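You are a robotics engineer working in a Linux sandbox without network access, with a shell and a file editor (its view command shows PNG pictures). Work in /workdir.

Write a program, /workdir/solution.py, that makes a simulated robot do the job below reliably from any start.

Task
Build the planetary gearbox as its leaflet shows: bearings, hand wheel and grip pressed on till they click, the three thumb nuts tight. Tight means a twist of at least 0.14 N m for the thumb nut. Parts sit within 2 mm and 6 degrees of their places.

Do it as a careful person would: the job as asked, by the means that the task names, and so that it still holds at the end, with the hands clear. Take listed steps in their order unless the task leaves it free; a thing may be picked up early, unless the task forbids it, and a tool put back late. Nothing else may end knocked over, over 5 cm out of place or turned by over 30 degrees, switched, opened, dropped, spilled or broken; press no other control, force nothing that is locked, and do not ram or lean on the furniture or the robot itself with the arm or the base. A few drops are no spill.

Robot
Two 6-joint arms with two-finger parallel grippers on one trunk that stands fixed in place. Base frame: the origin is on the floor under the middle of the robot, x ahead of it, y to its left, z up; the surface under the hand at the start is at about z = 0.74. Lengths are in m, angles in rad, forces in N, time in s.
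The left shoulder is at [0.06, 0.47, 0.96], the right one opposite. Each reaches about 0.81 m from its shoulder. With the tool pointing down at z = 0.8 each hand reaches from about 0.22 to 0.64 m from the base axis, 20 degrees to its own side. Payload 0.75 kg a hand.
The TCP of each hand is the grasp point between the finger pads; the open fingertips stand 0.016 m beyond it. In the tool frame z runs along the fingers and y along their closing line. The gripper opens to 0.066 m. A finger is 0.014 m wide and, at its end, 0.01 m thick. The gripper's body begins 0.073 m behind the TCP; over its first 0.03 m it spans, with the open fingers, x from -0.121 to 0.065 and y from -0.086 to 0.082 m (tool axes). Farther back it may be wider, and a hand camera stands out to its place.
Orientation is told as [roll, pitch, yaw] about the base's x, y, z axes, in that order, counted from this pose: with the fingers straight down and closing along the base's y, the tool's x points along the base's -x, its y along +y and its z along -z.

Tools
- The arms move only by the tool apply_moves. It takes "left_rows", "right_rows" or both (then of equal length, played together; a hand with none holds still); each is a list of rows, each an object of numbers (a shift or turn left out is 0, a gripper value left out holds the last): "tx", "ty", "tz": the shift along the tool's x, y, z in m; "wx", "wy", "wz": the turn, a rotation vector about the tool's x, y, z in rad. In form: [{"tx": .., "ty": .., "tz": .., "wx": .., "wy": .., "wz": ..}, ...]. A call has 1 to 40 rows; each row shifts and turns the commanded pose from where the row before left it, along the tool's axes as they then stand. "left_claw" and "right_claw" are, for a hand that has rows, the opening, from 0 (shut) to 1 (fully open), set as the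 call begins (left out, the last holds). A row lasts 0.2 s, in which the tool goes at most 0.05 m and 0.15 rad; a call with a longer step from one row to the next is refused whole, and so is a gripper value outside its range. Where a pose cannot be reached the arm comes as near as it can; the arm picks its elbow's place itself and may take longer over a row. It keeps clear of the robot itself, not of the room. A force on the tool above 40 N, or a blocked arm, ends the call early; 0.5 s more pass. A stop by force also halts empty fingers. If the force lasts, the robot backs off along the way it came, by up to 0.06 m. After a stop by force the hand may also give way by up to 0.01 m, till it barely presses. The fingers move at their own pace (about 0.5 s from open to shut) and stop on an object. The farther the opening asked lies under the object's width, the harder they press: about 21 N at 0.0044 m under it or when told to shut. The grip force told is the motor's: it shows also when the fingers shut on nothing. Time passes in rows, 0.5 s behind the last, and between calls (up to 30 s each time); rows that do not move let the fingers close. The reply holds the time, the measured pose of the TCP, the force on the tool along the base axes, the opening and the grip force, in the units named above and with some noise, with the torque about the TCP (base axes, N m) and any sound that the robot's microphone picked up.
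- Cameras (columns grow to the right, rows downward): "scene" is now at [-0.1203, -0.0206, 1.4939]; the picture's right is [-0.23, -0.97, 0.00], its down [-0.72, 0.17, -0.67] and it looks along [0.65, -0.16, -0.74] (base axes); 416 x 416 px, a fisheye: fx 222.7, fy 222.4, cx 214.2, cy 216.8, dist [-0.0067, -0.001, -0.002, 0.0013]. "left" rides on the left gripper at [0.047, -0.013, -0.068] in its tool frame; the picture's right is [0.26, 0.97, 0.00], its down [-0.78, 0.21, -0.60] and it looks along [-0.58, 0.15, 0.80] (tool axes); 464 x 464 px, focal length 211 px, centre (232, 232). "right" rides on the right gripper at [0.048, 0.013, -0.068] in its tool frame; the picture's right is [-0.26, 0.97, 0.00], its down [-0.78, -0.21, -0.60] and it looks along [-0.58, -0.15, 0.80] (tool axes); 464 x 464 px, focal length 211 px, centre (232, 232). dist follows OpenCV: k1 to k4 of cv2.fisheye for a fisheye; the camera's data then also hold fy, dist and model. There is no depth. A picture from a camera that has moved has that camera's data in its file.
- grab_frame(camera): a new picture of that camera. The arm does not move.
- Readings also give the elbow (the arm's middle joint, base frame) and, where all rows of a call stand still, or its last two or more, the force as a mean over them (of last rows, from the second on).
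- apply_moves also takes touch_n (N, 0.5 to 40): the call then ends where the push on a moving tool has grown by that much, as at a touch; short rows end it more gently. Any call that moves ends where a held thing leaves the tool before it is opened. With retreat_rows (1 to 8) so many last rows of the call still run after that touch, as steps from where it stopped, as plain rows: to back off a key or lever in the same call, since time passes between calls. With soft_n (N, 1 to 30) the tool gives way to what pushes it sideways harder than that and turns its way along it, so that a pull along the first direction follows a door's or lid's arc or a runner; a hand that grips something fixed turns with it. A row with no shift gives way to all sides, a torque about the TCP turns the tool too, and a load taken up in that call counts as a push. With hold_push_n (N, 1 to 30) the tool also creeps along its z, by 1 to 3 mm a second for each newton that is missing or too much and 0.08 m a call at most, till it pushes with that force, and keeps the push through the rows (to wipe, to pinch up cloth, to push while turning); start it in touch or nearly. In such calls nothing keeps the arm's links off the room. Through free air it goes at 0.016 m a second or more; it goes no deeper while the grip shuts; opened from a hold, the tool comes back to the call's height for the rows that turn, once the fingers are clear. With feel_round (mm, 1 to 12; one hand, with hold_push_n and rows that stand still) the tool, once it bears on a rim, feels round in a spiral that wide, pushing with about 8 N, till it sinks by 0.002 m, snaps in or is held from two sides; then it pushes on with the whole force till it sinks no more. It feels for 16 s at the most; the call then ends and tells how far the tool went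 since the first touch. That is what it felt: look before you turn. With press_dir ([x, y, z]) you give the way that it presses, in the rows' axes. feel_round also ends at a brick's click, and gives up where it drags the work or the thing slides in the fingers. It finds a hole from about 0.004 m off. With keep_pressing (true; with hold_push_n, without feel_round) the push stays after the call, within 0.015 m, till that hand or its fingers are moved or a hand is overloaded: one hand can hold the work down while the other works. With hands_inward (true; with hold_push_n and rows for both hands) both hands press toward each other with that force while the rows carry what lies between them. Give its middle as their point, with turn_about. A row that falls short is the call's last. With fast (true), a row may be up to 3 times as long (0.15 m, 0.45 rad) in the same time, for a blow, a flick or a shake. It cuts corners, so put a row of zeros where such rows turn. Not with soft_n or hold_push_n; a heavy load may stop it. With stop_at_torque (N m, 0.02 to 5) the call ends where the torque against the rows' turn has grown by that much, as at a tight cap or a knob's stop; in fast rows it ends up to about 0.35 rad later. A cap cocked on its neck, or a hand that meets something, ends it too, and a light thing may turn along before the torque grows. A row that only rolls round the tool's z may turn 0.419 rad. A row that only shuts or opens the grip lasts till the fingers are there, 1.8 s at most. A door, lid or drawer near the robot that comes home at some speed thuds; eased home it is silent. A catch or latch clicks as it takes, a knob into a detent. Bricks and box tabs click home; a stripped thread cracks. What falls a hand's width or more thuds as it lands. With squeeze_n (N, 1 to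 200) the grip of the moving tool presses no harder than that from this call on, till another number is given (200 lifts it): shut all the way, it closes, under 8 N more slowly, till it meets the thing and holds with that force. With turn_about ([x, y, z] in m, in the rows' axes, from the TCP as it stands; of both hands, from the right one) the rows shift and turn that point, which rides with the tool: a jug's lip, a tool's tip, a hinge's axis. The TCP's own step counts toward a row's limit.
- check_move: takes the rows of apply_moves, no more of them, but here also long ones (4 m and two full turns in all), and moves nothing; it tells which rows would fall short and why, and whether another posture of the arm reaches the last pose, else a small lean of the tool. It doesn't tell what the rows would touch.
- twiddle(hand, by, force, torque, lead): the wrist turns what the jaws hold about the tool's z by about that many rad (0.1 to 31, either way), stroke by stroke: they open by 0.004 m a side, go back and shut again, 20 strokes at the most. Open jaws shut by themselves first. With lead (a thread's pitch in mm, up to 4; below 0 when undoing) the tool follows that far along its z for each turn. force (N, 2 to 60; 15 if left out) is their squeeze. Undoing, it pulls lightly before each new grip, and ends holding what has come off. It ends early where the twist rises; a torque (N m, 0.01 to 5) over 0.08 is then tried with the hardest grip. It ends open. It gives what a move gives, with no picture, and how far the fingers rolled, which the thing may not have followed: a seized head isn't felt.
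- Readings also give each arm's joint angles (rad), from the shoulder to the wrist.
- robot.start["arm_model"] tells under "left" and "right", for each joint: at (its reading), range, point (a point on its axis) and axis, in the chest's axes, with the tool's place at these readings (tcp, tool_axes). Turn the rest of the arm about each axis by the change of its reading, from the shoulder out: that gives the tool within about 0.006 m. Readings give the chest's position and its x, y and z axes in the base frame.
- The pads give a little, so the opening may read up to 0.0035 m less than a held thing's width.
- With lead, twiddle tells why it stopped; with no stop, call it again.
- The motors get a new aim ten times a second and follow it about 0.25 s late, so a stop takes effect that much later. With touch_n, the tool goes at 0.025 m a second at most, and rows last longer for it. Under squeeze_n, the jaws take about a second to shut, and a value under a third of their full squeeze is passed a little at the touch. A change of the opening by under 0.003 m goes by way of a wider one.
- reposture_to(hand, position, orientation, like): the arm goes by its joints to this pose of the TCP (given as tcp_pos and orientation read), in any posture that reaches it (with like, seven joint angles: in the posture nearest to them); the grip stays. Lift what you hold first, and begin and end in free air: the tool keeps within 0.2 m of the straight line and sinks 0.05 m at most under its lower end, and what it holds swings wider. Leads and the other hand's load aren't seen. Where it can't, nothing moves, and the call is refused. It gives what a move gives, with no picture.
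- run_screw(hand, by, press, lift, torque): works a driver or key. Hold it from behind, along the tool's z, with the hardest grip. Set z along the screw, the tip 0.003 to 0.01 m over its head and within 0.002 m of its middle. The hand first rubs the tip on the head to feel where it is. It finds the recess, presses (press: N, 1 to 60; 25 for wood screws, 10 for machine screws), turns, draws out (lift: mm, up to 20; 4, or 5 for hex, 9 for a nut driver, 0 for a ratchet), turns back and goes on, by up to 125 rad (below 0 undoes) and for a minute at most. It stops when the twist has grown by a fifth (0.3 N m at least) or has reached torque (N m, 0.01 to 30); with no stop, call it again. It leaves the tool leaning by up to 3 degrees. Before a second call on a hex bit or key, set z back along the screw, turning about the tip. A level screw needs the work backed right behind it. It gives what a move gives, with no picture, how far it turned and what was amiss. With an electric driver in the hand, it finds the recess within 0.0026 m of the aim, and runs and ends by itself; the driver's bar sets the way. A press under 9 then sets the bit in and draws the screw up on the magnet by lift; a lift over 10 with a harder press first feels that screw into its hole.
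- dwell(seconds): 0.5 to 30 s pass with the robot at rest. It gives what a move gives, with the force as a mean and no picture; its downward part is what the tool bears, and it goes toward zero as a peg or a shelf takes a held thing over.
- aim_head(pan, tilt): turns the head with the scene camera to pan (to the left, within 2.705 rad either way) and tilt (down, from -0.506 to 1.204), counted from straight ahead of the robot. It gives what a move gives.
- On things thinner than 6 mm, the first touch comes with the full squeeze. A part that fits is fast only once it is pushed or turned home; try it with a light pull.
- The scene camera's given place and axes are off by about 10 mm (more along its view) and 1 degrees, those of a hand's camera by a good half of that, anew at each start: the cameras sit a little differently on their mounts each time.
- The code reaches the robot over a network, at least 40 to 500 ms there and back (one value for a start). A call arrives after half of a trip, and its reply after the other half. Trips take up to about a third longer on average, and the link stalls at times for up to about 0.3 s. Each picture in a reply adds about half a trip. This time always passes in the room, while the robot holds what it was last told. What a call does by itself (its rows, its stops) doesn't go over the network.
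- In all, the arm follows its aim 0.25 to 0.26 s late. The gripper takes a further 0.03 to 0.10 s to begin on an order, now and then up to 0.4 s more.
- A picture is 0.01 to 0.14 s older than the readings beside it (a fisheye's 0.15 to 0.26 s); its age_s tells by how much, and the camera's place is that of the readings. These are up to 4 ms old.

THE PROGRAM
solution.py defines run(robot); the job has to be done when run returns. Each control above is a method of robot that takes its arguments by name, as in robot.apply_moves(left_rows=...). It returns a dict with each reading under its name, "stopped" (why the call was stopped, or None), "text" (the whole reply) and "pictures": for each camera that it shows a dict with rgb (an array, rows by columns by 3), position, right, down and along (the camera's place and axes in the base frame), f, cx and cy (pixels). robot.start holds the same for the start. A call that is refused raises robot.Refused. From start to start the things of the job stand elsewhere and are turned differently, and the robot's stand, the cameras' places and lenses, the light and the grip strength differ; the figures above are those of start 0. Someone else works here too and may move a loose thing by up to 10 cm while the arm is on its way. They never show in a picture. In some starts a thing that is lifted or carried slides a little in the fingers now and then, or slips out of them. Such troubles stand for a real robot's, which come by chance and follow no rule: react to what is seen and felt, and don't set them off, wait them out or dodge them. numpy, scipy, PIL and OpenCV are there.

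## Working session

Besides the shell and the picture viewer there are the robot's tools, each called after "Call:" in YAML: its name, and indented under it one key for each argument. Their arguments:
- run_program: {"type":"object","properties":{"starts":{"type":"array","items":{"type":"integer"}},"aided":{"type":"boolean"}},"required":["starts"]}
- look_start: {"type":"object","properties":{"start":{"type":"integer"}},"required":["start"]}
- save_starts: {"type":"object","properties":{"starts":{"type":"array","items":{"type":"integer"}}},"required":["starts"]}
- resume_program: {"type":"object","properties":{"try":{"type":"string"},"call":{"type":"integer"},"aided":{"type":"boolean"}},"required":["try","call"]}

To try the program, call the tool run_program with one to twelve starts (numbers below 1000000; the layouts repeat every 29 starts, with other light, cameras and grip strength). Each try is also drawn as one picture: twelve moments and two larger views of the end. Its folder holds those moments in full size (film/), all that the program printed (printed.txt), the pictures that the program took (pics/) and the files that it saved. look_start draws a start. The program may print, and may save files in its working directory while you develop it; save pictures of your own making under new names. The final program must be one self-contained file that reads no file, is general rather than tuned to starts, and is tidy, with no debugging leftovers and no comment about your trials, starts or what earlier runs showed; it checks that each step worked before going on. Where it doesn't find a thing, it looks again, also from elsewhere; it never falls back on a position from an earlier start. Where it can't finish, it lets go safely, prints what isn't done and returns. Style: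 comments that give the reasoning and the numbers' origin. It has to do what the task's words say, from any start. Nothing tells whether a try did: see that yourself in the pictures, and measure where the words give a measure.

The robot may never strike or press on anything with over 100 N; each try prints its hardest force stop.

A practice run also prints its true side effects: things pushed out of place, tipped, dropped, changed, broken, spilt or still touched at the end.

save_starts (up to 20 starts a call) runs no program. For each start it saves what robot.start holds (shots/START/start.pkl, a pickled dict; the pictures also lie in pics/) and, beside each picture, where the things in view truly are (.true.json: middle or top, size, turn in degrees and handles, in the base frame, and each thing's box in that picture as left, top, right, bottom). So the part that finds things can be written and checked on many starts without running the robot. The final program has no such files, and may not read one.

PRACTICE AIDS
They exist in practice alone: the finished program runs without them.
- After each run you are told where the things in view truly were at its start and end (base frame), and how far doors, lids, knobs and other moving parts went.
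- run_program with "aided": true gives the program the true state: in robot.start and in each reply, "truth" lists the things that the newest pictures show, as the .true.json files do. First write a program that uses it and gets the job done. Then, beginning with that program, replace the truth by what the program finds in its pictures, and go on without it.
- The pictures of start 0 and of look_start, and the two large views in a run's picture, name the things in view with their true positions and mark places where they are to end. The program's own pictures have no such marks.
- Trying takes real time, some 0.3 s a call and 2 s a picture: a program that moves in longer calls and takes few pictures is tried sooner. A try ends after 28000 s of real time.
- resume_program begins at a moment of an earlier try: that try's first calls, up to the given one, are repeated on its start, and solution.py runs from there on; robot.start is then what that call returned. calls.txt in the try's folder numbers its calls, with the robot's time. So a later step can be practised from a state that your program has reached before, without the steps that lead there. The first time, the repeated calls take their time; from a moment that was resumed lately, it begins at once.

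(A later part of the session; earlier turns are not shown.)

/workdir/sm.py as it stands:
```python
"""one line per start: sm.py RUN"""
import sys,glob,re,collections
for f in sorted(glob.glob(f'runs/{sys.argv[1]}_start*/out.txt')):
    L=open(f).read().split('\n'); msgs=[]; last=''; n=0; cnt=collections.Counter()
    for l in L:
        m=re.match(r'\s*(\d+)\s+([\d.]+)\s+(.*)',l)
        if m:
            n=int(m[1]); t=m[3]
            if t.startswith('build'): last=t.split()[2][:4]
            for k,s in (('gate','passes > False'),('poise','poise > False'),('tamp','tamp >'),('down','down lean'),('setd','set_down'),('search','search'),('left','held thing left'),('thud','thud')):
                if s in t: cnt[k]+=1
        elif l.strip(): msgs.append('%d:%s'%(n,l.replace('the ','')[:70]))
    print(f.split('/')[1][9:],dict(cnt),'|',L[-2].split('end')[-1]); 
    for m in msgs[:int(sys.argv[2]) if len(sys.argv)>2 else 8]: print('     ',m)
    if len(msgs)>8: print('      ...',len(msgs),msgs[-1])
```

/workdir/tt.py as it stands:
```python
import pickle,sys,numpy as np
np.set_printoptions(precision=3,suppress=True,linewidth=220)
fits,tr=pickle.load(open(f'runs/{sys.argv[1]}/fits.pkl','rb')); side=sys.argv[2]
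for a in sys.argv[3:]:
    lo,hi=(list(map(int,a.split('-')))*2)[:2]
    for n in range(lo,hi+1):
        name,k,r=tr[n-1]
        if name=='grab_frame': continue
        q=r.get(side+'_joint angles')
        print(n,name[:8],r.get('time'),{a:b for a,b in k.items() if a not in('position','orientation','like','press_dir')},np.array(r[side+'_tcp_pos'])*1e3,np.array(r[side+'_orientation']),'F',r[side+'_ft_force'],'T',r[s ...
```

Call:
run_program:
  starts: [20,21,22,23,24,25,26,27,28,62,63,73]

```text
start 20: the program ran to its end; ended at 1661 s after 1121 calls; force stops 0; side effects: none; picture: runs/025_start20/film.png
truly, at the start (base frame, m): gearbox base middle [0.385, 0.005, 0.778], turned -90.0 degrees; sun gear middle [0.404, 0.174, 0.782], turned -44.0 degrees; planet gear middle [0.274, -0.123, 0.753], turned 138.0 degrees; planet gear middle [0.594, -0.22, 0.755], turned 146.0 degrees; planet gear middle [0.446, -0.386, 0.747], turned 54.0 degrees; ring gear middle [0.549, 0.153, 0.755], turned -8.0 degrees; three-armed carrier middle [0.556, 0.013, 0.753], turned 160.0 degrees; spacer middle [0.331, -0.148, 0.756], turned 161.0 degrees; spacer middle [0.506, -0.263, 0.756], turned -72.0 degrees; spacer middle [0.535, -0.179, 0.756], turned -61.0 degrees; ball bearing middle [0.41, -0.12, 0.758], turned -90.0 degrees; ball bearing middle [0.41, -0.176, 0.758], turned -90.0 degrees; ball bearing middle [0.41, -0.232, 0.758], turned -90.0 degrees; ball bearing middle [0.41, -0.288, 0.758], turned -90.0 degrees; thumb nut middle [0.404, 0.354, 0.755], turned 162.0 degrees; thumb nut middle [0.269, 0.225, 0.748], turned -122.0 degrees
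truly, at the end (base frame, m): gearbox base middle [0.366, 0.036, 0.778], turned -91.0 degrees; sun gear middle [0.366, 0.036, 0.794], turned -46.0 degrees; planet gear middle [0.404, 0.035, 0.767], turned -31.0 degrees; planet gear middle [0.348, 0.069, 0.767], turned -126.0 degrees; planet gear middle [0.346, 0.004, 0.767], turned 89.0 degrees; ring gear middle [0.366, 0.036, 0.767], turned -80.0 degrees; three-armed carrier middle [0.361, 0.028, 0.796], turned 149.0 degrees; spacer middle [0.347, 0.005, 0.783], turned -27.0 degrees; ball bearing middle [0.348, 0.069, 0.772], turned -63.0 degrees; ball bearing middle [0.346, 0.004, 0.772], turned -77.0 degrees; thumb nut middle [0.348, 0.069, 0.809], turned -99.0 degrees; thumb nut middle [0.404, 0.035, 0.809], turned -63.0 degrees; thumb nut middle [0.347, 0.004, 0.809], turned -109.0 degrees; hand wheel middle [0.366, 0.036, 0.83], turned 51.0 degrees; crank grip middle [0.377, 0.05, 0.842], turned 42.0 degrees

start 21: the program ran to its end; ended at 2167 s after 1394 calls; force stops 0; side effects: none; picture: runs/025_start21/film.png
truly, at the start (base frame, m): gearbox base middle [0.485, 0.155, 0.778], turned -90.0 degrees; sun gear middle [0.482, 0.498, 0.782], turned 149.0 degrees; planet gear middle [0.435, 0.015, 0.755], turned -90.0 degrees; planet gear middle [0.608, -0.243, 0.747], turned 96.0 degrees; planet gear middle [0.444, -0.19, 0.755], turned -23.0 degrees; ring gear middle [0.615, 0.409, 0.755], turned -2.0 degrees; three-armed carrier middle [0.628, 0.275, 0.753], turned 178.0 degrees; spacer middle [0.665, -0.092, 0.756], turned -92.0 degrees; spacer middle [0.526, 0.299, 0.756], turned 40.0 degrees; spacer middle [0.661, -0.127, 0.756], turned -39.0 degrees; spacer middle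 [0.376, -0.211, 0.747], turned 152.0 degrees; ball bearing middle [0.51, 0.03, 0.758], turned -90.0 degrees; ball bearing middle [0.51, -0.026, 0.758], turned -90.0 degrees; ball bearing middle [0.51, -0.082, 0.758], turned -90.0 degrees; ball bearing middle [0.51, -0.138, 0.758], turned -90.0 degrees; thumb nut middle [0.718, 0.237, 0.747], turned 177.0 degrees
truly, at the end (base frame, m): gearbox base middle [0.485, 0.155, 0.778], turned -91.0 degrees; sun gear middle [0.485, 0.155, 0.794], turned 83.0 degrees; planet gear middle [0.465, 0.123, 0.767], turned 129.0 degrees; planet gear middle [0.467, 0.188, 0.767], turned 57.0 degrees; ring gear middle [0.485, 0.155, 0.767], turned -26.0 degrees; three-armed carrier middle [0.48, 0.147, 0.796], turned 149.0 degrees; spacer middle [0.465, 0.123, 0.783], turned -13.0 degrees; ball bearing middle [0.467, 0.188, 0.772], turned -52.0 degrees; ball bearing middle [0.465, 0.123, 0.772], turned -79.0 degrees; thumb nut middle [0.467, 0.187, 0.809], turned 154.0 degrees; thumb nut middle [0.465, 0.123, 0.809], turned -26.0 degrees; thumb nut middle [0.522, 0.154, 0.809], turned -102.0 degrees; hand wheel middle [0.485, 0.155, 0.83], turned 179.0 degrees; crank grip middle [0.467, 0.155, 0.842], turned 156.0 degrees; gearbox kit board middle [0.541, 0.155, 0.749], turned -90.0 degrees

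start 22: the program ran to its end; ended at 2653 s after 1670 calls; force stops 0; side effects: none; picture: runs/025_start22/film.png
truly, at the start (base frame, m): gearbox base middle [0.435, 0.105, 0.778], turned -90.0 degrees; sun gear middle [0.564, 0.19, 0.782], turned 5.0 degrees; planet gear middle [0.398, -0.027, 0.755], turned -36.0 degrees; planet gear middle [0.345, -0.187, 0.755], turned -160.0 degrees; planet gear middle [0.482, -0.263, 0.751], turned -27.0 degrees; ring gear middle [0.572, 0.305, 0.755], turned -90.0 degrees; three-armed carrier middle [0.605, -0.085, 0.753], turned 156.0 degrees; spacer middle [0.67, 0.146, 0.748], turned 122.0 degrees; spacer middle [0.317, 0.041, 0.748], turned -63.0 degrees; spacer middle [0.37, -0.261, 0.748], turned 128.0 degrees; spacer middle [0.521, -0.096, 0.756], turned -71.0 degrees; ball bearing middle [0.46, -0.02, 0.758], turned -90.0 degrees; ball bearing middle [0.46, -0.076, 0.758], turned -90.0 degrees; ball bearing middle [0.46, -0.132, 0.758], turned -90.0 degrees; ball bearing middle [0.46, -0.188, 0.758], turned -90.0 degrees; thumb nut middle [0.337, 0.405, 0.755], turned -168.0 degrees
truly, at the end (base frame, m): gearbox base middle [0.435, 0.107, 0.778], turned -91.0 degrees; sun gear middle [0.435, 0.107, 0.794], turned 35.0 degrees; planet gear middle [0.417, 0.14, 0.767], turned 154.0 degrees; ring gear middle [0.435, 0.108, 0.767], turned -120.0 degrees; three-armed carrier middle [0.444, 0.107, 0.796], turned -91.0 degrees; thumb nut middle [0.337, 0.406, 0.755], turned -168.0 degrees; thumb nut middle [0.524, 0.413, 0.755], turned 63.0 degrees; hand wheel middle [0.441, 0.39, 0.759], turned 17.0 degrees

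start 23: the program ran to its end; ended at 1872 s after 1207 calls; force stops 0; side effects: none; picture: runs/025_start23/film.png
truly, at the start (base frame, m): gearbox base middle [0.379, 0.022, 0.778], turned -90.0 degrees; sun gear middle [0.461, 0.34, 0.782], turned 177.0 degrees; planet gear middle [0.279, -0.137, 0.755], turned -8.0 degrees; planet gear middle [0.47, -0.34, 0.752], turned 13.0 degrees; planet gear middle [0.317, -0.334, 0.753], turned -104.0 degrees; ring gear middle [0.518, 0.221, 0.755], turned -90.0 degrees; three-armed carrier middle [0.515, -0.011, 0.753], turned -87.0 degrees; spacer middle [0.566, 0.131, 0.756], turned 7.0 degrees; ball bearing middle [0.404, -0.104, 0.758], turned -90.0 degrees; ball bearing middle [0.403, -0.16, 0.758], turned -90.0 degrees; ball bearing middle [0.403, -0.216, 0.758], turned -90.0 degrees; ball bearing middle [0.402, -0.271, 0.758], turned -90.0 degrees; thumb nut middle [0.398, 0.185, 0.755], turned 25.0 degrees; thumb nut middle [0.493, 0.075, 0.755], turned -62.0 degrees; hand wheel middle [0.33, 0.155, 0.759], turned -172.0 degrees; crank grip middle [0.35, -0.175, 0.76], turned 124.0 degrees
truly, at the end (base frame, m): gearbox base middle [0.377, 0.022, 0.778], turned -93.0 degrees; sun gear middle [0.377, 0.022, 0.794], turned -167.0 degrees; planet gear middle [0.415, 0.02, 0.767], turned -8.0 degrees; planet gear middle [0.356, -0.009, 0.767], turned 135.0 degrees; planet gear middle [0.36, 0.056, 0.767], turned 40.0 degrees; ring gear middle [0.377, 0.022, 0.767], turned -137.0 degrees; three-armed carrier middle [0.386, 0.022, 0.796], turned -93.0 degrees; spacer middle [0.357, -0.009, 0.783], turned 90.0 degrees; ball bearing middle [0.36, 0.056, 0.772], turned -87.0 degrees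; ball bearing middle [0.356, -0.01, 0.772], turned -104.0 degrees; thumb nut middle [0.357, -0.01, 0.809], turned 67.0 degrees; thumb nut middle [0.36, 0.055, 0.809], turned 43.0 degrees; thumb nut middle [0.414, 0.02, 0.809], turned 32.0 degrees; hand wheel middle [0.377, 0.022, 0.83], turned -173.0 degrees

start 24: the program ran to its end; ended at 2131 s after 1349 calls; force stops 0; side effects: none; picture: runs/025_start24/film.png
truly, at the start (base frame, m): gearbox base middle [0.4, 0.003, 0.778], turned -91.0 degrees; sun gear middle [0.437, 0.338, 0.782], turned -68.0 degrees; planet gear middle [0.566, -0.282, 0.755], turned 95.0 degrees; planet gear middle [0.597, -0.12, 0.755], turned 102.0 degrees; planet gear middle [0.486, -0.324, 0.755], turned -10.0 degrees; ring gear middle [0.541, 0.2, 0.755], turned -91.0 degrees; three-armed carrier middle [0.568, 0.036, 0.753], turned 111.0 degrees; spacer middle [0.519, -0.254, 0.756], turned 139.0 degrees; spacer middle [0.529, -0.182, 0.756], turned 157.0 degrees; spacer middle [0.307, -0.335, 0.756], turned 145.0 degrees; ball bearing middle [0.423, -0.123, 0.758], turned -91.0 degrees; ball bearing middle [0.422, -0.179, 0.758], turned -91.0 degrees; ball bearing middle [0.421, -0.235, 0.758], turned -91.0 degrees; ball bearing middle [0.42, -0.291, 0.758], turned -91.0 degrees; thumb nut middle [0.537, 0.301, 0.755], turned -106.0 degrees; thumb nut middle [0.315, 0.31, 0.755], turned 144.0 degrees
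truly, at the end (base frame, m): gearbox base middle [0.376, 0.042, 0.778], turned -81.0 degrees; ring gear middle [0.376, 0.042, 0.767], turned -137.0 degrees; three-armed carrier middle [0.37, 0.049, 0.796], turned 39.0 degrees; hand wheel middle [0.376, 0.042, 0.83], turned -160.0 degrees

start 25: the program ran to its end; ended at 1728 s after 1186 calls; force stops 0; side effects: none; picture: runs/025_start25/film.png
truly, at the start (base frame, m): gearbox base middle [0.387, 0.21, 0.778], turned 6.0 degrees; sun gear middle [0.315, 0.469, 0.782], turned -71.0 degrees; planet gear middle [0.288, 0.081, 0.753], turned 143.0 degrees; planet gear middle [0.304, -0.214, 0.747], turned -16.0 degrees; planet gear middle [0.521, 0.018, 0.755], turned -21.0 degrees; ring gear middle [0.543, 0.443, 0.755], turned -2.0 degrees; three-armed carrier middle [0.55, 0.222, 0.753], turned -89.0 degrees; spacer middle [0.528, 0.139, 0.756], turned 114.0 degrees; spacer middle [0.425, -0.19, 0.748], turned -161.0 degrees; spacer middle [0.355, -0.208, 0.748], turned -175.0 degrees; spacer middle [0.381, 0.076, 0.756], turned 46.0 degrees; ball bearing middle [0.424, 0.094, 0.758], turned -89.0 degrees; ball bearing middle [0.425, 0.038, 0.758], turned -89.0 degrees; ball bearing middle [0.427, -0.018, 0.758], turned -89.0 degrees; ball bearing middle [0.428, -0.074, 0.758], turned -89.0 degrees; thumb nut middle [0.395, 0.446, 0.755], turned -165.0 degrees
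truly, at the end (base frame, m): gearbox base middle [0.387, 0.21, 0.778], turned 5.0 degrees; sun gear middle [0.387, 0.21, 0.794], turned -87.0 degrees; planet gear middle [0.356, 0.189, 0.767], turned 35.0 degrees; planet gear middle [0.384, 0.247, 0.767], turned -61.0 degrees; ring gear middle [0.387, 0.21, 0.767], turned -90.0 degrees; three-armed carrier middle [0.395, 0.206, 0.796], turned -115.0 degrees; spacer middle [0.356, 0.189, 0.783], turned 142.0 degrees; ball bearing middle [0.356, 0.189, 0.772], turned -130.0 degrees; ball bearing middle [0.384, 0.247, 0.772], turned -114.0 degrees; thumb nut middle [0.356, 0.188, 0.808], turned -1.0 degrees; thumb nut middle [0.383, 0.247, 0.809], turned -121.0 degrees; thumb nut middle [0.421, 0.194, 0.809], turned -158.0 degrees; hand wheel middle [0.387, 0.21, 0.83], turned 94.0 degrees; crank grip middle [0.386, 0.228, 0.842], turned -143.0 degrees; gearbox kit board middle [0.451, 0.219, 0.749], turned -89.0 degrees

start 26: the program ran to its end; ended at 1874 s after 1182 calls; force stops 0; side effects: none; picture: runs/025_start26/film.png
truly, at the start (base frame, m): gearbox base middle [0.378, 0.072, 0.778], turned 7.0 degrees; sun gear middle [0.55, 0.155, 0.782], turned -24.0 degrees; planet gear middle [0.362, -0.083, 0.755], turned 43.0 degrees; planet gear middle [0.406, -0.35, 0.747], turned 31.0 degrees; planet gear middle [0.496, -0.286, 0.752], turned 146.0 degrees; ring gear middle [0.553, 0.376, 0.755], turned 129.0 degrees; three-armed carrier middle [0.556, -0.167, 0.753], turned 98.0 degrees; spacer middle [0.559, 0.014, 0.756], turned -112.0 degrees; spacer middle [0.614, 0.12, 0.756], turned -147.0 degrees; spacer middle [0.499, -0.039, 0.756], turned 54.0 degrees; spacer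 middle [0.298, -0.195, 0.756], turned -90.0 degrees; ball bearing middle [0.424, -0.047, 0.758], turned -92.0 degrees; ball bearing middle [0.422, -0.102, 0.758], turned -92.0 degrees; ball bearing middle [0.421, -0.158, 0.758], turned -92.0 degrees; ball bearing middle [0.419, -0.214, 0.758], turned -92.0 degrees; thumb nut middle [0.326, 0.229, 0.755], turned 115.0 degrees
truly, at the end (base frame, m): gearbox base middle [0.375, 0.071, 0.778], turned 4.0 degrees; sun gear middle [0.375, 0.071, 0.794], turned -68.0 degrees; planet gear middle [0.344, 0.05, 0.767], turned 87.0 degrees; planet gear middle [0.372, 0.109, 0.767], turned -55.0 degrees; ring gear middle [0.375, 0.071, 0.767], turned 80.0 degrees; three-armed carrier middle [0.367, 0.066, 0.796], turned 125.0 degrees; spacer middle [0.344, 0.05, 0.783], turned 65.0 degrees; ball bearing middle [0.344, 0.05, 0.772], turned -85.0 degrees; ball bearing middle [0.372, 0.109, 0.772], turned 132.0 degrees; thumb nut middle [0.409, 0.055, 0.808], turned 174.0 degrees; thumb nut middle [0.344, 0.05, 0.809], turned 15.0 degrees; thumb nut middle [0.372, 0.109, 0.809], turned -69.0 degrees; hand wheel middle [0.375, 0.071, 0.83], turned 17.0 degrees

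start 27: the program ran to its end; ended at 1741 s after 1126 calls; force stops 0; side effects: none; picture: runs/025_start27/film.png
truly, at the start (base frame, m): gearbox base middle [0.395, 0.088, 0.778], turned -92.0 degrees; sun gear middle [0.423, 0.27, 0.782], turned 19.0 degrees; planet gear middle [0.32, -0.264, 0.754], turned 5.0 degrees; planet gear middle [0.521, 0.149, 0.755], turned -140.0 degrees; planet gear middle [0.512, -0.21, 0.755], turned 144.0 degrees; ring gear middle [0.539, 0.283, 0.755], turned -92.0 degrees; three-armed carrier middle [0.542, 0.036, 0.753], turned -125.0 degrees; spacer middle [0.576, 0.154, 0.756], turned 138.0 degrees; spacer middle [0.575, -0.224, 0.756], turned -102.0 degrees; spacer middle [0.569, -0.086, 0.756], turned -147.0 degrees; ball bearing middle [0.415, -0.038, 0.758], turned -92.0 degrees; ball bearing middle [0.413, -0.094, 0.758], turned -92.0 degrees; ball bearing middle [0.411, -0.15, 0.758], turned -92.0 degrees; ball bearing middle [0.409, -0.206, 0.758], turned -92.0 degrees; thumb nut middle [0.304, 0.245, 0.755], turned 101.0 degrees; thumb nut middle [0.441, 0.368, 0.755], turned -101.0 degrees
truly, at the end (base frame, m): gearbox base middle [0.389, 0.086, 0.778], turned -97.0 degrees; sun gear middle [0.389, 0.086, 0.794], turned 12.0 degrees; planet gear middle [0.375, 0.121, 0.767], turned 142.0 degrees; planet gear middle [0.366, 0.057, 0.767], turned 141.0 degrees; ring gear middle [0.389, 0.086, 0.767], turned -154.0 degrees; three-armed carrier middle [0.399, 0.085, 0.796], turned -97.0 degrees; spacer middle [0.367, 0.057, 0.783], turned -52.0 degrees; ball bearing middle [0.375, 0.121, 0.772], turned -137.0 degrees; ball bearing middle [0.366, 0.056, 0.772], turned -111.0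 degrees; thumb nut middle [0.426, 0.082, 0.808], turned 162.0 degrees; thumb nut middle [0.366, 0.057, 0.808], turned -114.0 degrees; thumb nut middle [0.375, 0.121, 0.809], turned 152.0 degrees; hand wheel middle [0.389, 0.086, 0.83], turned -163.0 degrees; crank grip middle [0.372, 0.081, 0.842], turned -35.0 degrees

start 28: the program ran to its end; ended at 1722 s after 1159 calls; force stops 0; side effects: none; picture: runs/025_start28/film.png
truly, at the start (base frame, m): gearbox base middle [0.346, -0.012, 0.778], turned 97.0 degrees; sun gear middle [0.265, 0.128, 0.778], turned -171.0 degrees; planet gear middle [0.415, -0.409, 0.747], turned -52.0 degrees; planet gear middle [0.526, -0.182, 0.755], turned 14.0 degrees; planet gear middle [0.333, -0.188, 0.755], turned -50.0 degrees; ring gear middle [0.554, 0.226, 0.755], turned -6.0 degrees; three-armed carrier middle [0.55, 0.042, 0.753], turned -129.0 degrees; spacer middle [0.615, -0.098, 0.747], turned 85.0 degrees; spacer middle [0.302, -0.29, 0.756], turned 125.0 degrees; ball bearing middle [0.41, -0.12, 0.758], turned -90.0 degrees; ball bearing middle [0.41, -0.176, 0.758], turned -90.0 degrees; ball bearing middle [0.41, -0.232, 0.758], turned -90.0 degrees; ball bearing middle [0.41, -0.288, 0.758], turned -90.0 degrees; thumb nut middle [0.407, 0.347, 0.755], turned 121.0 degrees; thumb nut middle [0.327, 0.268, 0.755], turned -53.0 degrees; thumb nut middle [0.382, 0.176, 0.755], turned -31.0 degrees
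truly, at the end (base frame, m): gearbox base middle [0.345, -0.012, 0.778], turned 94.0 degrees; sun gear middle [0.345, -0.012, 0.794], turned -81.0 degrees; planet gear middle [0.307, -0.014, 0.767], turned -9.0 degrees; planet gear middle [0.361, 0.022, 0.767], turned -57.0 degrees; ring gear middle [0.345, -0.012, 0.767], turned -45.0 degrees; three-armed carrier middle [0.336, -0.012, 0.796], turned 94.0 degrees; spacer middle [0.308, -0.014, 0.783], turned 36.0 degrees; spacer middle [0.361, 0.022, 0.783], turned 7.0 degrees; ball bearing middle [0.307, -0.014, 0.772], turned -69.0 degrees; ball bearing middle [0.361, 0.022, 0.772], turned 18.0 degrees; thumb nut middle [0.361, 0.022, 0.809], turned -171.0 degrees; thumb nut middle [0.307, -0.014, 0.808], turned 35.0 degrees; thumb nut middle [0.366, -0.043, 0.809], turned 42.0 degrees; hand wheel middle [0.345, -0.012, 0.83], turned -165.0 degrees; crank grip middle [0.328, -0.016, 0.842], turned -166.0 degrees

start 62: the program ran to its end; ended at 7340 s after 5428 calls; force stops 0; side effects: none; picture: runs/025_start62/film.png
truly, at the start (base frame, m): gearbox base middle [0.435, 0.055, 0.778], turned -90.0 degrees; sun gear middle [0.44, 0.205, 0.782], turned -70.0 degrees; planet gear middle [0.638, -0.227, 0.755], turned 124.0 degrees; planet gear middle [0.408, -0.307, 0.752], turned 167.0 degrees; planet gear middle [0.326, -0.252, 0.754], turned 161.0 degrees; ring gear middle [0.57, 0.306, 0.755], turned 10.0 degrees; three-armed carrier middle [0.632, 0.073, 0.753], turned 94.0 degrees; spacer middle [0.314, 0.038, 0.747], turned 86.0 degrees; spacer middle [0.526, -0.087, 0.756], turned 40.0 degrees; spacer middle [0.419, -0.392, 0.748], turned 1.0 degrees; spacer middle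 [0.497, -0.281, 0.756], turned -32.0 degrees; ball bearing middle [0.46, -0.07, 0.758], turned -90.0 degrees; ball bearing middle [0.46, -0.126, 0.758], turned -90.0 degrees; ball bearing middle [0.46, -0.182, 0.758], turned -90.0 degrees; ball bearing middle [0.46, -0.238, 0.758], turned -90.0 degrees; thumb nut middle [0.425, 0.375, 0.755], turned 12.0 degrees
truly, at the end (base frame, m): gearbox base middle [0.415, 0.076, 0.778], turned -84.0 degrees; sun gear middle [0.415, 0.076, 0.794], turned -107.0 degrees; planet gear middle [0.393, 0.106, 0.767], turned -167.0 degrees; planet gear middle [0.401, 0.042, 0.767], turned -47.0 degrees; planet gear middle [0.453, 0.081, 0.767], turned 48.0 degrees; ring gear middle [0.415, 0.076, 0.767], turned -32.0 degrees; three-armed carrier middle [0.41, 0.083, 0.796], turned 36.0 degrees; spacer middle [0.314, 0.038, 0.747], turned 86.0 degrees; ball bearing middle [0.453, 0.08, 0.772], turned -78.0 degrees; ball bearing middle [0.393, 0.106, 0.772], turned -155.0 degrees; ball bearing middle [0.401, 0.042, 0.772], turned -54.0 degrees; ball bearing middle [0.416, 0.076, 0.798], turned -60.0 degrees; thumb nut middle [0.393, 0.106, 0.809], turned 55.0 degrees; thumb nut middle [0.453, 0.08, 0.809], turned 107.0 degrees; thumb nut middle [0.401, 0.042, 0.808], turned 164.0 degrees; hand wheel middle [0.451, 0.304, 0.759], turned -90.0 degrees

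start 63: the program ran to its end; ended at 2186 s after 1144 calls; force stops 0; side effects: none; picture: runs/025_start63/film.png
truly, at the start (base frame, m): gearbox base middle [0.338, 0.007, 0.778], turned 86.0 degrees; sun gear middle [0.299, 0.331, 0.782], turned -160.0 degrees; planet gear middle [0.495, 0.067, 0.755], turned 84.0 degrees; planet gear middle [0.341, -0.351, 0.753], turned 12.0 degrees; planet gear middle [0.566, -0.188, 0.755], turned 68.0 degrees; ring gear middle [0.52, 0.269, 0.755], turned -173.0 degrees; three-armed carrier middle [0.312, 0.178, 0.753], turned 180.0 degrees; spacer middle [0.538, -0.357, 0.747], turned 177.0 degrees; spacer middle [0.262, -0.241, 0.748], turned -57.0 degrees; spacer middle [0.3, -0.23, 0.756], turned -12.0 degrees; ball bearing middle [0.41, -0.12, 0.758], turned -90.0 degrees; ball bearing middle [0.41, -0.176, 0.758], turned -90.0 degrees; ball bearing middle [0.41, -0.232, 0.758], turned -90.0 degrees; ball bearing middle [0.41, -0.288, 0.758], turned -90.0 degrees; thumb nut middle [0.395, 0.137, 0.755], turned -14.0 degrees; thumb nut middle [0.389, 0.346, 0.755], turned 80.0 degrees
truly, at the end (base frame, m): gearbox base middle [0.336, 0.011, 0.778], turned 84.0 degrees; planet gear middle [0.358, 0.041, 0.767], turned 169.0 degrees; ring gear middle [0.336, 0.011, 0.767], turned -160.0 degrees; three-armed carrier middle [0.34, 0.003, 0.796], turned -156.0 degrees; spacer middle [0.358, 0.041, 0.783], turned 100.0 degrees; ball bearing middle [0.358, 0.041, 0.772], turned -58.0 degrees; thumb nut middle [0.358, 0.041, 0.809], turned -20.0 degrees; hand wheel middle [0.336, 0.011, 0.83], turned 152.0 degrees

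start 73: the program ran to its end; ended at 2338 s after 1324 calls; force stops 6, the hardest at 50 N; side effects: none; picture: runs/025_start73/film.png
truly, at the start (base frame, m): gearbox base middle [0.385, 0.205, 0.778], turned -90.0 degrees; sun gear middle [0.287, 0.538, 0.782], turned -102.0 degrees; planet gear middle [0.511, -0.006, 0.755], turned -147.0 degrees; planet gear middle [0.604, 0.007, 0.754], turned 4.0 degrees; planet gear middle [0.297, -0.015, 0.755], turned 8.0 degrees; ring gear middle [0.529, 0.462, 0.755], turned 117.0 degrees; three-armed carrier middle [0.539, 0.205, 0.753], turned -90.0 degrees; spacer middle [0.624, 0.09, 0.748], turned -110.0 degrees; spacer middle [0.574, 0.127, 0.756], turned 17.0 degrees; spacer middle [0.286, -0.164, 0.748], turned -139.0 degrees; spacer middle [0.382, -0.137, 0.756], turned 111.0 degrees; ball bearing middle [0.41, 0.08, 0.758], turned -90.0 degrees; ball bearing middle [0.41, 0.024, 0.758], turned -90.0 degrees; ball bearing middle [0.41, -0.032, 0.758], turned -90.0 degrees; ball bearing middle [0.41, -0.088, 0.758], turned -90.0 degrees; thumb nut middle [0.505, 0.287, 0.755], turned -78.0 degrees
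truly, at the end (base frame, m): gearbox base middle [0.38, 0.205, 0.778], turned -92.0 degrees; sun gear middle [0.38, 0.205, 0.794], turned -140.0 degrees; planet gear middle [0.363, 0.238, 0.767], turned -10.0 degrees; planet gear middle [0.359, 0.174, 0.767], turned -179.0 degrees; ring gear middle [0.38, 0.206, 0.767], turned 55.0 degrees; three-armed carrier middle [0.375, 0.197, 0.796], turned 148.0 degrees; spacer middle [0.36, 0.174, 0.783], turned 129.0 degrees; ball bearing middle [0.362, 0.238, 0.772], turned -130.0 degrees; ball bearing middle [0.359, 0.174, 0.772], turned -115.0 degrees; thumb nut middle [0.36, 0.173, 0.809], turned -68.0 degrees; thumb nut middle [0.362, 0.238, 0.808], turned 82.0 degrees; thumb nut middle [0.417, 0.204, 0.809], turned -49.0 degrees; hand wheel middle [0.38, 0.205, 0.83], turned -142.0 degrees; crank grip middle [0.366, 0.194, 0.842], turned -121.0 degrees; gearbox kit board middle [0.441, 0.205, 0.749], turned -90.0 degrees
```

```bash
cd /workdir; python3 sm.py 025 | cut -c1-200
```

```text
20 {'gate': 2, 'tamp': 5, 'setd': 1} |  cpu 106 wall 2194
21 {'setd': 14, 'gate': 6, 'tamp': 4} |  cpu 172 wall 2682
      391:ball bearing is no longer where it was
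22 {'setd': 9, 'tamp': 6, 'gate': 16, 'search': 6} |  cpu 237 wall 2705
      579:ball bearing would not go on
      701:ring gear would not go on
      1150:ball bearing is no longer where it was
      1267:ball bearing is no longer where it was
      1380:ball bearing is no longer where it was
      1459:ball bearing is no longer where it was
      1667:Stopped: no ball bearing was found. Not fitted: ball bearing, thumb nu
23 {'setd': 4, 'tamp': 4, 'gate': 3, 'left': 1} |  cpu 117 wall 2454
      1115:hand wheel does not show between fingers
      1121:fingers' opening does not fit hand wheel
24 {'gate': 2, 'tamp': 4, 'left': 3, 'search': 2, 'setd': 1} |  cpu 143 wall 2637
      407:left arm was stopped: stopped in row 1 (left hand): held thing left to
      654:fingers' opening does not fit carrier
      696:carrier is no longer where it was
      929:left arm was stopped: stopped in row 7 (left hand): held thing left to
      1305:fingers' opening does not fit grip
25 {'setd': 5, 'tamp': 4, 'search': 1} |  cpu 113 wall 2201
26 {'tamp': 5, 'gate': 4, 'setd': 3, 'left': 1} |  cpu 147 wall 2528
      1096:hand wheel did not come up
27 {'setd': 2, 'gate': 7, 'tamp': 4} |  cpu 115 wall 2337
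      209:planet gear is no longer where it was
28 {'gate': 3, 'tamp': 5, 'setd': 2, 'search': 1} |  cpu 103 wall 2259
      772:thumb nut is no longer where it was
62 {'setd': 4, 'gate': 13, 'tamp': 4, 'search': 1, 'left': 1} |  cpu 240 wall 12443
      349:ball bearing has turned in fingers
      495:ball bearing has turned in fingers
      897:fingers' opening does not fit thumb nut
      1004:fingers' opening does not fit thumb nut
      1494:thumb nut does not go home
      1873:thumb nut does not go home
      2152:thumb nut does not go home
      2523:thumb nut does not go home
      ... 19 5419:Stopped: thumb nut could not be fitted. Not fitted: thumb nut, spacer,
63 {'tamp': 4, 'gate': 3, 'setd': 2} |  cpu 118 wall 2588
      108:planet gear is no longer where it was
      1091:fingers' opening does not fit grip
73 {'gate': 6, 'setd': 5, 'tamp': 4, 'search': 1} |  cpu 125 wall 2791
      1179:fingers' opening does not fit grip
      1206:fingers' opening does not fit grip
```

```bash
cd /workdir; awk '/build ====.*thumb nut/{n++} n>=1' runs/025_start62/out.txt | grep -v "see_base\|see_loose" | cut -c1-170 | awk '$1<1500 || !($1+0)' | grep -v "poise > True" | head -110
```

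```text
 886 1412.8  build =========== thumb nut  cpu 118 rss 194 wall 1750
 890 1418.1   locate > [349.7 405.6 751. ] t16 sh0.98 sc0.97  
 890 1418.1   plan > left lean0.30 z21.7 
the fingers' opening does not fit the thumb nut
 901 1436.9   recover 
 908 1447.4   locate > [348.8 274.6 750. ] t0 sh0.82 sc0.96  
 908 1447.4   plan > left lean0.00 z20.3 
 919 1461.9   see_held > [ 1.  -0.  17.7] t1.1 f39.6 sh0.70 w23.4  
 923 1467.1   see_held > [ 0.9 -0.  17.9] t0.9 f89.4 sh0.68  
 926 1472.7   see_held > [ 1.  -0.  17.7] t0.5 f70.1 sh0.72  
 926 1472.7   line_up > [ 0.1 -0.3 16. ] lean0.01 q2 0.98 
 934 1486.7   sight > [ 0.4 -0.2  7.5] t1.9 y6 sh0.89  
 989 1577.2   twist > 0.31 [0.15, 0.22, 0.19, 0.24, 0.31, 0.35] 
 993 1581.6  build =========== thumb nut  cpu 122 rss 194 wall 1965
 997 1586.5   locate > [430.6 377.1 751. ] t18 sh1.00 sc0.99  
 997 1586.5   plan > left lean0.30 z21.3 
the fingers' opening does not fit the thumb nut
1008 1606.9   recover 
1015 1618.2   locate > [426.9 380.4 751. ] t17 sh1.00 sc0.98  
1015 1618.2   plan > left lean0.30 z21.2 
1026 1634.1   see_held > [ 2.9 -0.  18.3] t2.7 f39.0 sh0.86 w23.0  
1030 1639.6   see_held > [ 3.   0.  18.3] t0.5 f90.8 sh0.78  
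1035 1650.5   see_held > [ 3.1 -0.  18.2] t0.5 f68.6 sh0.76  
1035 1650.5   line_up > [-0.6 -0.1 16. ] lean0.24 q2 1.65 
1043 1662.2   sight > [-0.2  0.1  7.6] t2.5 y7 sh0.81  
1110 1767.1   twist > 0.04 [0.02, 0.12, -0.01, -0.04, 0.15, 0.0, -0.04, 0.11, 0.03, -0.03, -0.01, 0.04, 0.11, 0.02] 
1123 1785.8   twist > 0.31 [0.25, 0.31, 0.31] 
1127 1790.2  build =========== thumb nut  cpu 129 rss 194 wall 2359
1127 1790.2   search 
1191 1863.9   locate > [346.9 435.5 737.6] t0 sh0.83 sc0.87  
1191 1863.9   plan > left lean0.00 z10.6 
1202 1880.0   see_held > [-2.8  0.  20.3] t3.8 f27.5 sh0.56 w23.0  
1206 1886.2   see_held > [-5.5 -0.  24.9] t13.3 f82.8 sh0.59  
1209 1891.9   see_held > [-5.3 -0.  24.4] t5.2 f67.4 sh0.59  
1211 1895.0   see_held > [-5.2 -0.  24.1] t2.2 f69.6 sh0.60  
1211 1895.0   line_up > [-0.2  0.7 16.6] lean0.27 q2 0.56 
1219 1907.6   sight > [ 0.1 -0.1 -5.2] t1.1 y7 sh0.66  
1253 1951.8   twist > 0.04 [0.03, 0.03, 0.02, -0.01, 0.04, 0.05, 0.02, 0.01, 0.01, 0.02, 0.06, 0.03, 0.03, 0.06] 
1277 1979.5   twist > 0.07 [0.0, 0.05, 0.07, -0.03, 0.06, 0.02, 0.03, 0.02, 0.01, 0.01, 0.05, 0.01, 0.07, 0.08] 
1301 2007.3   twist > 0.11 [0.03, 0.08, 0.07, 0.06, 0.1, 0.11, 0.1, 0.11, 0.11, 0.15, 0.11, 0.09, 0.09, 0.04] 
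1325 2034.8   twist > 0.11 [0.05, -0.01, 0.03, 0.05, 0.08, 0.03, 0.09, 0.02, 0.05, 0.1, 0.11, 0.11, 0.03, -0.04] 
1339 2056.9   sight > [ 0.2  0.3 -4.5] t2.1 y7 sh0.71  
1359 2091.5   sight > [ 0.3  0.1 -4. ] t2.3 y7 sh0.71  
1393 2133.8   twist > 0.11 [0.08, 0.09, 0.04, 0.09, 0.08, 0.05, 0.1, 0.12, 0.07, 0.11, 0.06, 0.1, 0.06, 0.06] 
1417 2161.5   twist > 0.04 [-0.03, 0.04, 0.0, 0.02, -0.03, 0.04, 0.05, 0.04, 0.03, 0.06, 0.02, 0.03, 0.04, 0.06] 
1441 2188.7   twist > 0.06 [0.03, -0.01, 0.05, 0.01, 0.03, 0.01, 0.01, 0.02, 0.04, 0.06, 0.06, -0.01, 0.04, 0.03] 
1465 2215.5   twist > 0.05 [0.02, 0.0, 0.02, 0.01, 0.01, 0.01, -0.03, 0.01, 0.02, 0.0, 0.05, 0.01, 0.06, -0.01] 
1479 2237.8   sight > [ 0.4 -0.  -4.3] t2.6 y7 sh0.72  
the thumb nut does not go home
the thumb nut does not go home
the thumb nut does not go home
the thumb nut does not go home
the thumb nut does not go home
the thumb nut does not go home
the thumb nut does not go home
the thumb nut does not go home
the thumb nut does not go home
the thumb nut does not go home
the thumb nut does not go home
the thumb nut does not go home
the thumb nut does not go home
the thumb nut does not go home
Stopped: the thumb nut could not be fitted. Not fitted: thumb nut, spacer, hand wheel, grip
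```

```bash
cd /workdir; cat ov2.py D.py; awk '$1>=886 && $1<=908' runs/025_start62/out.txt | cut -c1-150; python3 tt.py 025_start62 left 896-902 | cut -c1-200
```

```text
"""ov2.py RUN_startN:call[:halfwidth] ... : crop about the call's last non-base fit, raw and overlaid"""
from D import *
ims=[]; S=int(os.environ.get('S',260)); SH={k.name:k for k in KINDS}
for a in sys.argv[1:]:
    d,n,*h=a.split(':'); n=int(n); d=os.environ.get('R','022')+'_start'+d if '_' not in d else d
    p,b,C,F,T=replay(d,n); F=[f for f in F if f[1]!='base']; _,tag,cam,name,X,share=F[-1]
    uv=p.project(carry(X,p.visible(SH[name].shape,X)[0])); im,M=crop(p.rgb,(uv.max(0)+uv.min(0))/2,float(h[0]) if h else float(os.environ.get('H',50)),S); raw=im.copy(); dots(im,M,uv)
    ims+=[label(raw,a)]*int(os.environ.get('RAW',1))+[label(im,'%s %s %.2f'%(a,tag,share))]*int(os.environ.get('OVL',1))
sheet(ims,min(int(os.environ.get('C',6)),len(ims)))
from exp2 import *
class Fake:
    def __init__(s,side,c): 
        s.a=Arm.__new__(Arm); Chain.__init__(s.a,side); s.a.side=side; s.a.offsets,s.a.sag,s.a.mount=c
def load(n,run='019'):
    shots,trace,T,cal=pickle.load(open(f'/workdir/runs/{run}_start{n}/log.pkl','rb')); A={k:Fake(k,c).a for k,c in zip(('left','right'),cal)}
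    for s in shots: s['arm']=A[s['side']]; s['pic']=lambda s=s:s['arm'].picture(s['rgb'],s['q'],s['width'])
    return shots,T,A
NS=[1,3,4,5,6,9,10,12,14,15,17,19]
def sheet(ims,cols,name='a'):
    ims=list(ims)
    while len(ims)%cols: ims.append(ims[0]*0)
    cv2.imwrite(f'/workdir/v/{name}.png',np.vstack([np.hstack(ims[r:r+cols]) for r in range(0,len(ims),cols)])[...,::-1])
def crop(rgb,uv,h,S,gam=.8):
    M=np.array([[S/2/h,0,S/2-.5-uv[0]*S/2/h],[0,S/2/h,S/2-.5-uv[1]*S/2/h]]); return cv2.warpAffine((255*(rgb/255.)**gam).astype(np.uint8),M,(S,S),flags=cv2.INTER_CUBIC),M
def dots(im,M,uv,c=(0,255,0)):
    for u,v in np.atleast_2d(uv)@M[:,:2].T+M[:,2]:
        if abs(u)<3000 and abs(v)<3000: cv2.circle(im,(int(u*16),int(v*16)),10,c,-1,16,4)
def label(im,t): im=np.ascontiguousarray(im[::-1,::-1]); cv2.putText(im,t,(2,11),0,.4,(0,255,255),1); return im

_P={}
def pic_file(d,n,trace):
    if d not in _P: _P[d]=dict(zip([i+1 for i,t in enumerate(trace) if t[0]=='grab_frame'],sorted((f for f in glob.glob(f'runs/{d}/pics/*.png') if '/000_' not in f),key=lambda f:int(f.split('/')[-1].split('_')[0]))))
    return _P[d][n]
def replay(d,n,cache={}):
    """the picture of call n, and a bench as it then was"""
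    if d not in cache: cache[d]=pickle.load(open(f'runs/{d}/fits.pkl','rb')),pickle.load(open(f'runs/{d}/ctx.pkl','rb'))
    (fits,trace),ctx=cache[d]; C=ctx[n]; SH={k.name:k for k in KINDS}; b=Bench(); b.base=C['base']; b.lay_out(C['mat'])
    for nm,X in C['fitted']: b.add(Part(SH[nm],X))
    b.loose=[Part(SH[nm],X,s) for nm,X,s in C['loose']]
    p=Picture(cv2.imread(pic_file(d,n,trace))[...,::-1].copy(),C['camera'],finger_mask(C['mount'],C['width']))
    return p,b,C,[f for f in fits if f[0][0]==n],trace[n-1][2].get('truth')
 886 1412.8   sight > [ 0.1  0.1 -0.3] t0.7 y6 sh1.00  
 886 1412.8  build =========== thumb nut  cpu 118 rss 194 wall 1750
 890 1418.1   locate > [349.7 405.6 751. ] t16 sh0.98 sc0.97  
 890 1418.1   plan > left lean0.30 z21.7 
 894 1427.0   see_loose > [345.1 403.7 744.1] t3 sh0.82 
 897 1432.5   see_loose > [344.9 403.1 743.8] t3 sh0.68 
 901 1436.9   recover 
 908 1447.4   locate > [348.8 274.6 750. ] t0 sh0.82 sc0.96  
 908 1447.4   plan > left lean0.00 z20.3 
896 apply_mo 1432.5 {} [347.1 395.9 788.8] [-0.04   0.319 -2.725] F [3.2, -2.5, 6.4] T [0.3, 0.2, 0.13] w 0.04 [ 0.429  0.192  2.461 -0.737  0.4   -1.62 ] 
898 apply_mo 1434.3 {} [346.7 395.3 766.2] [-0.038  0.319 -2.725] F [1.5, -2.3, 7.7] T [0.35, 0.1, 0.16] w 0.0396 [ 0.431  0.278  2.466 -0.911  0.337 -1.428] 
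899 apply_mo 1435.7 {'left_claw': 0.0} [347.2 394.6 766. ] [-0.033  0.323 -2.722] F [2.7, -1.5, 5.8] T [0.21, 0.07, 0.2] w 0.0238 [ 0.433  0.278  2.466 -0.927  0.332 -1.412] 
900 apply_mo 1436.9 {} [347.3 396.2 805.4] [-0.045  0.323 -2.728] F [-3.7, 1.9, -10.4] T [-0.27, -0.2, -0.14] w 0.0002 [ 0.433  0.131  2.456 -0.654  0.456 -1.712] 
902 apply_mo 1438.5 {'left_claw': 0.2378787878787879} [347.8 396.1 807.2] [-0.042  0.321 -2.726] F [-1.9, 0.6, -8.1] T [-0.08, -0.03, 0.02] w 0.0158 [ 0.429  0.126  2.452 -0.641  0.459 -1.726] 
```

```bash
cd /workdir; R=025 H=40 S=200 C=8 python3 ov2.py 62:890 62:894 62:897 62:1001 62:1004 62:1022 62:1026 62:1191 62:1198 62:1202 62:1206 62:1219 2>&1 | tail -3; awk '$1>=997 && $1<=1026' runs/025_start62/out.txt | cut -c1-150;  python3 tt.py 025_start62 left 1005-1009 | cut -c1-200; python3 tt.py 025_start62 left 1023-1026 | cut -c1-200
```

```text
 997 1586.5   locate > [430.6 377.1 751. ] t18 sh1.00 sc0.99  
 997 1586.5   plan > left lean0.30 z21.3 
1001 1596.9   see_loose > [425.7 376.2 749.2] t3 sh0.87 
1004 1602.4   see_loose > [426.  376.1 749.2] t3 sh0.73 
1008 1606.9   recover 
1015 1618.2   locate > [426.9 380.4 751. ] t17 sh1.00 sc0.98  
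1015 1618.2   plan > left lean0.30 z21.2 
1019 1624.4   see_loose > [424.9 379.9 749.4] t4 sh0.86 
1022 1629.8   see_loose > [424.3 379.9 749. ] t3 sh0.74 
1026 1634.1   see_held > [ 2.9 -0.  18.3] t2.7 f39.0 sh0.86 w23.0  
1005 apply_mo 1604.1 {} [421.7 368.8 764.9] [-0.047  0.29   3.009] F [-0.9, -0.2, 10.4] T [0.36, 0.39, 0.18] w 0.0389 [ 0.326  0.389  2.222 -0.384  0.272 -2.585] 
1006 apply_mo 1605.5 {'left_claw': 0.0} [421.9 370.2 764.6] [-0.047  0.29   3.01 ] F [-2.0, 1.2, 10.5] T [0.13, 0.23, 0.1] w 0.0231 [ 0.323  0.391  2.222 -0.389  0.272 -2.581] 
1007 apply_mo 1606.9 {} [422.1 371.  800.9] [-0.054  0.279  3.008] F [-3.7, 2.1, -8.1] T [-0.13, -0.26, -0.13] w 0.0 [ 0.321  0.283  2.208 -0.272  0.4   -2.707] 
1009 apply_mo 1608.5 {'left_claw': 0.23484848484848483} [423.  371.1 802.8] [-0.054  0.281  3.013] F [0.7, 0.8, -8.6] T [-0.09, -0.08, 0.06] w 0.0162 [ 0.323  0.279  2.204 -0.274  0.403 -2.704] 
1023 apply_mo 1631.5 {} [422.1 372.7 766.8] [ 0.052 -0.299 -0.026] F [5.1, -0.9, 5.0] T [0.24, 0.25, 0.13] w 0.0385 [ 0.337  0.386  2.22  -0.49   0.3    0.771] 
1024 apply_mo 1632.9 {'left_claw': 0.0} [421.7 372.3 766.3] [ 0.047 -0.297 -0.026] F [3.5, -2.0, 6.7] T [0.31, 0.23, 0.03] w 0.0231 [ 0.335  0.387  2.22  -0.473  0.295  0.75 ] 
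1025 apply_mo 1634.1 {} [420.9 373.3 803.4] [ 0.051 -0.286 -0.028] F [-2.9, 1.2, -10.2] T [-0.18, -0.33, -0.1] w 0.023 [ 0.333  0.276  2.21  -0.333  0.419  0.6  ] 
```

View /workdir/v/a.png

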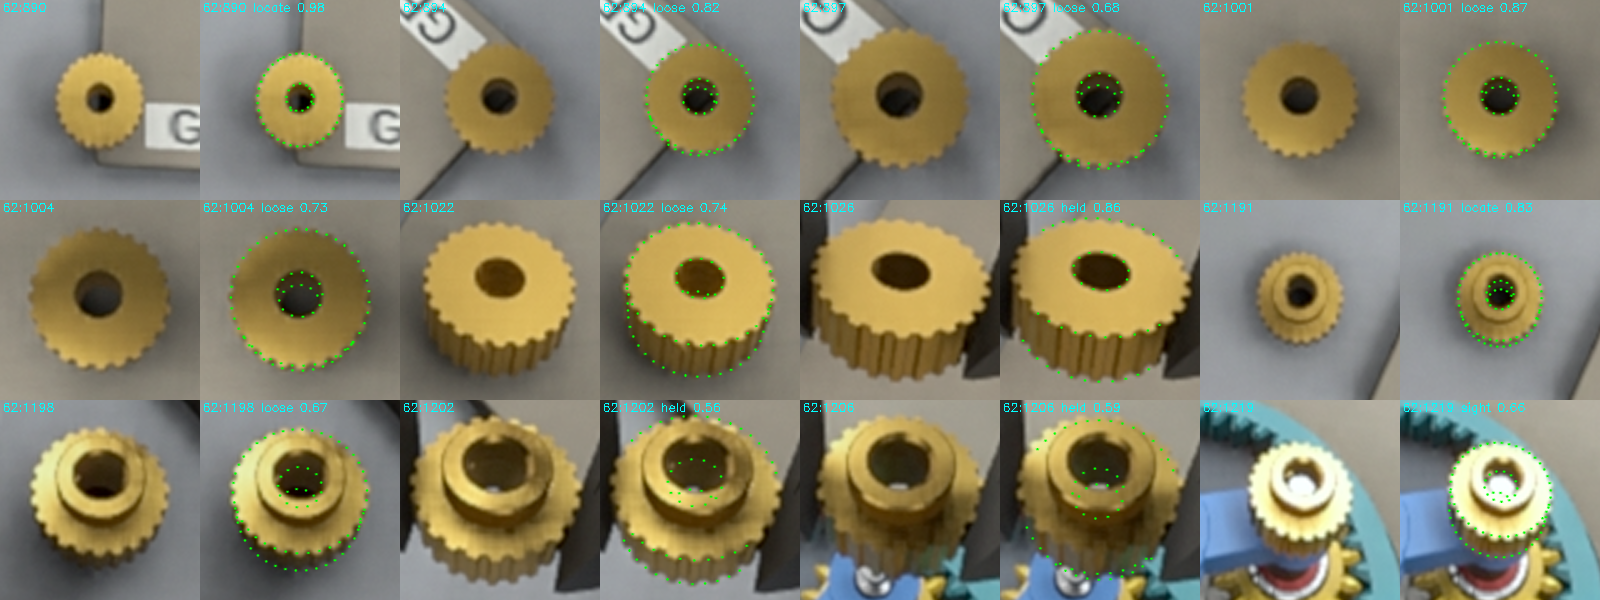

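```bash
cd /workdir; awk '$1>=1085 && $1<=1300 || (/^the/ && n>0) {print; n=1} $1>1300 && $1+0>0{exit}' runs/025_start22/out.txt | cut -c1-150 | head -70
```

```text
1089 1806.1   locate > [285.8 450.3 751. ] t90 sh0.00 sc0.40  
1089 1806.1   search 
1150 1884.0   locate > [ 355.  -446.8  754.6] t90 sh0.46 sc0.79  
1150 1884.0   plan > right lean0.85 z13.3 cpu5.2
the ball bearing is no longer where it was
1154 1896.4   recover 
1161 1908.4   locate > [ 361.7 -457.2  751.1] t90 sh0.44 sc0.43  
1168 1918.8   locate > [295.3 150.3 751. ] t90 sh0.00 sc0.67  
1172 1924.4   locate > [284.8  30.8 751. ] t90 sh0.00 sc0.58  
1176 1929.1   locate > [293.8  65.  751. ] t90 sh0.00 sc0.57  
1176 1929.1   locate > [296.3  87.7 751. ] t90 sh0.00 sc0.55  
1183 1940.2   locate > [ 399.5 -451.7  751.2] t90 sh0.32 sc0.66  
1187 1945.2   locate > [ 340.8 -468.5  751. ] t90 sh0.00 sc0.56  
1191 1950.2   locate > [ 300.5 -439.   751. ] t90 sh0.00 sc0.51  
1195 1955.7   locate > [ 441.2 -455.2  751. ] t90 sh0.00 sc0.62  
1195 1955.7   search 
1259 2041.1   locate > [ 351.4 -451.1  751. ] t90 sh0.00 sc0.71  
1263 2046.6   locate > [ 479.  -466.9  750.8] t90 sh0.50 sc0.41  
1267 2051.6   locate > [ 438.7 -451.1  751.7] t90 sh0.59 sc0.36  
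1267 2051.6   locate > [ 404.6 -446.2  754.4] t90 sh0.50 sc0.81  
1267 2051.6   plan > right lean0.80 z13.5 cpu5.8
the ball bearing is no longer where it was
1271 2065.2   recover 
1278 2077.3   locate > [ 411.9 -451.1  751.8] t90 sh0.07 sc0.63  
1282 2083.2   locate > [ 294.7 -242.2  751. ] t90 sh0.00 sc0.51  
1289 2092.8   locate > [295.4 389.1 751. ] t90 sh0.00 sc0.44  
1293 2098.1   locate > [296.  444.5 751. ] t90 sh0.00 sc0.44  
1297 2103.0   locate > [287.3 492.  751. ] t90 sh0.00 sc0.41  
1297 2103.0   locate > [291.5 520.7 751. ] t90 sh0.00 sc0.45  
```

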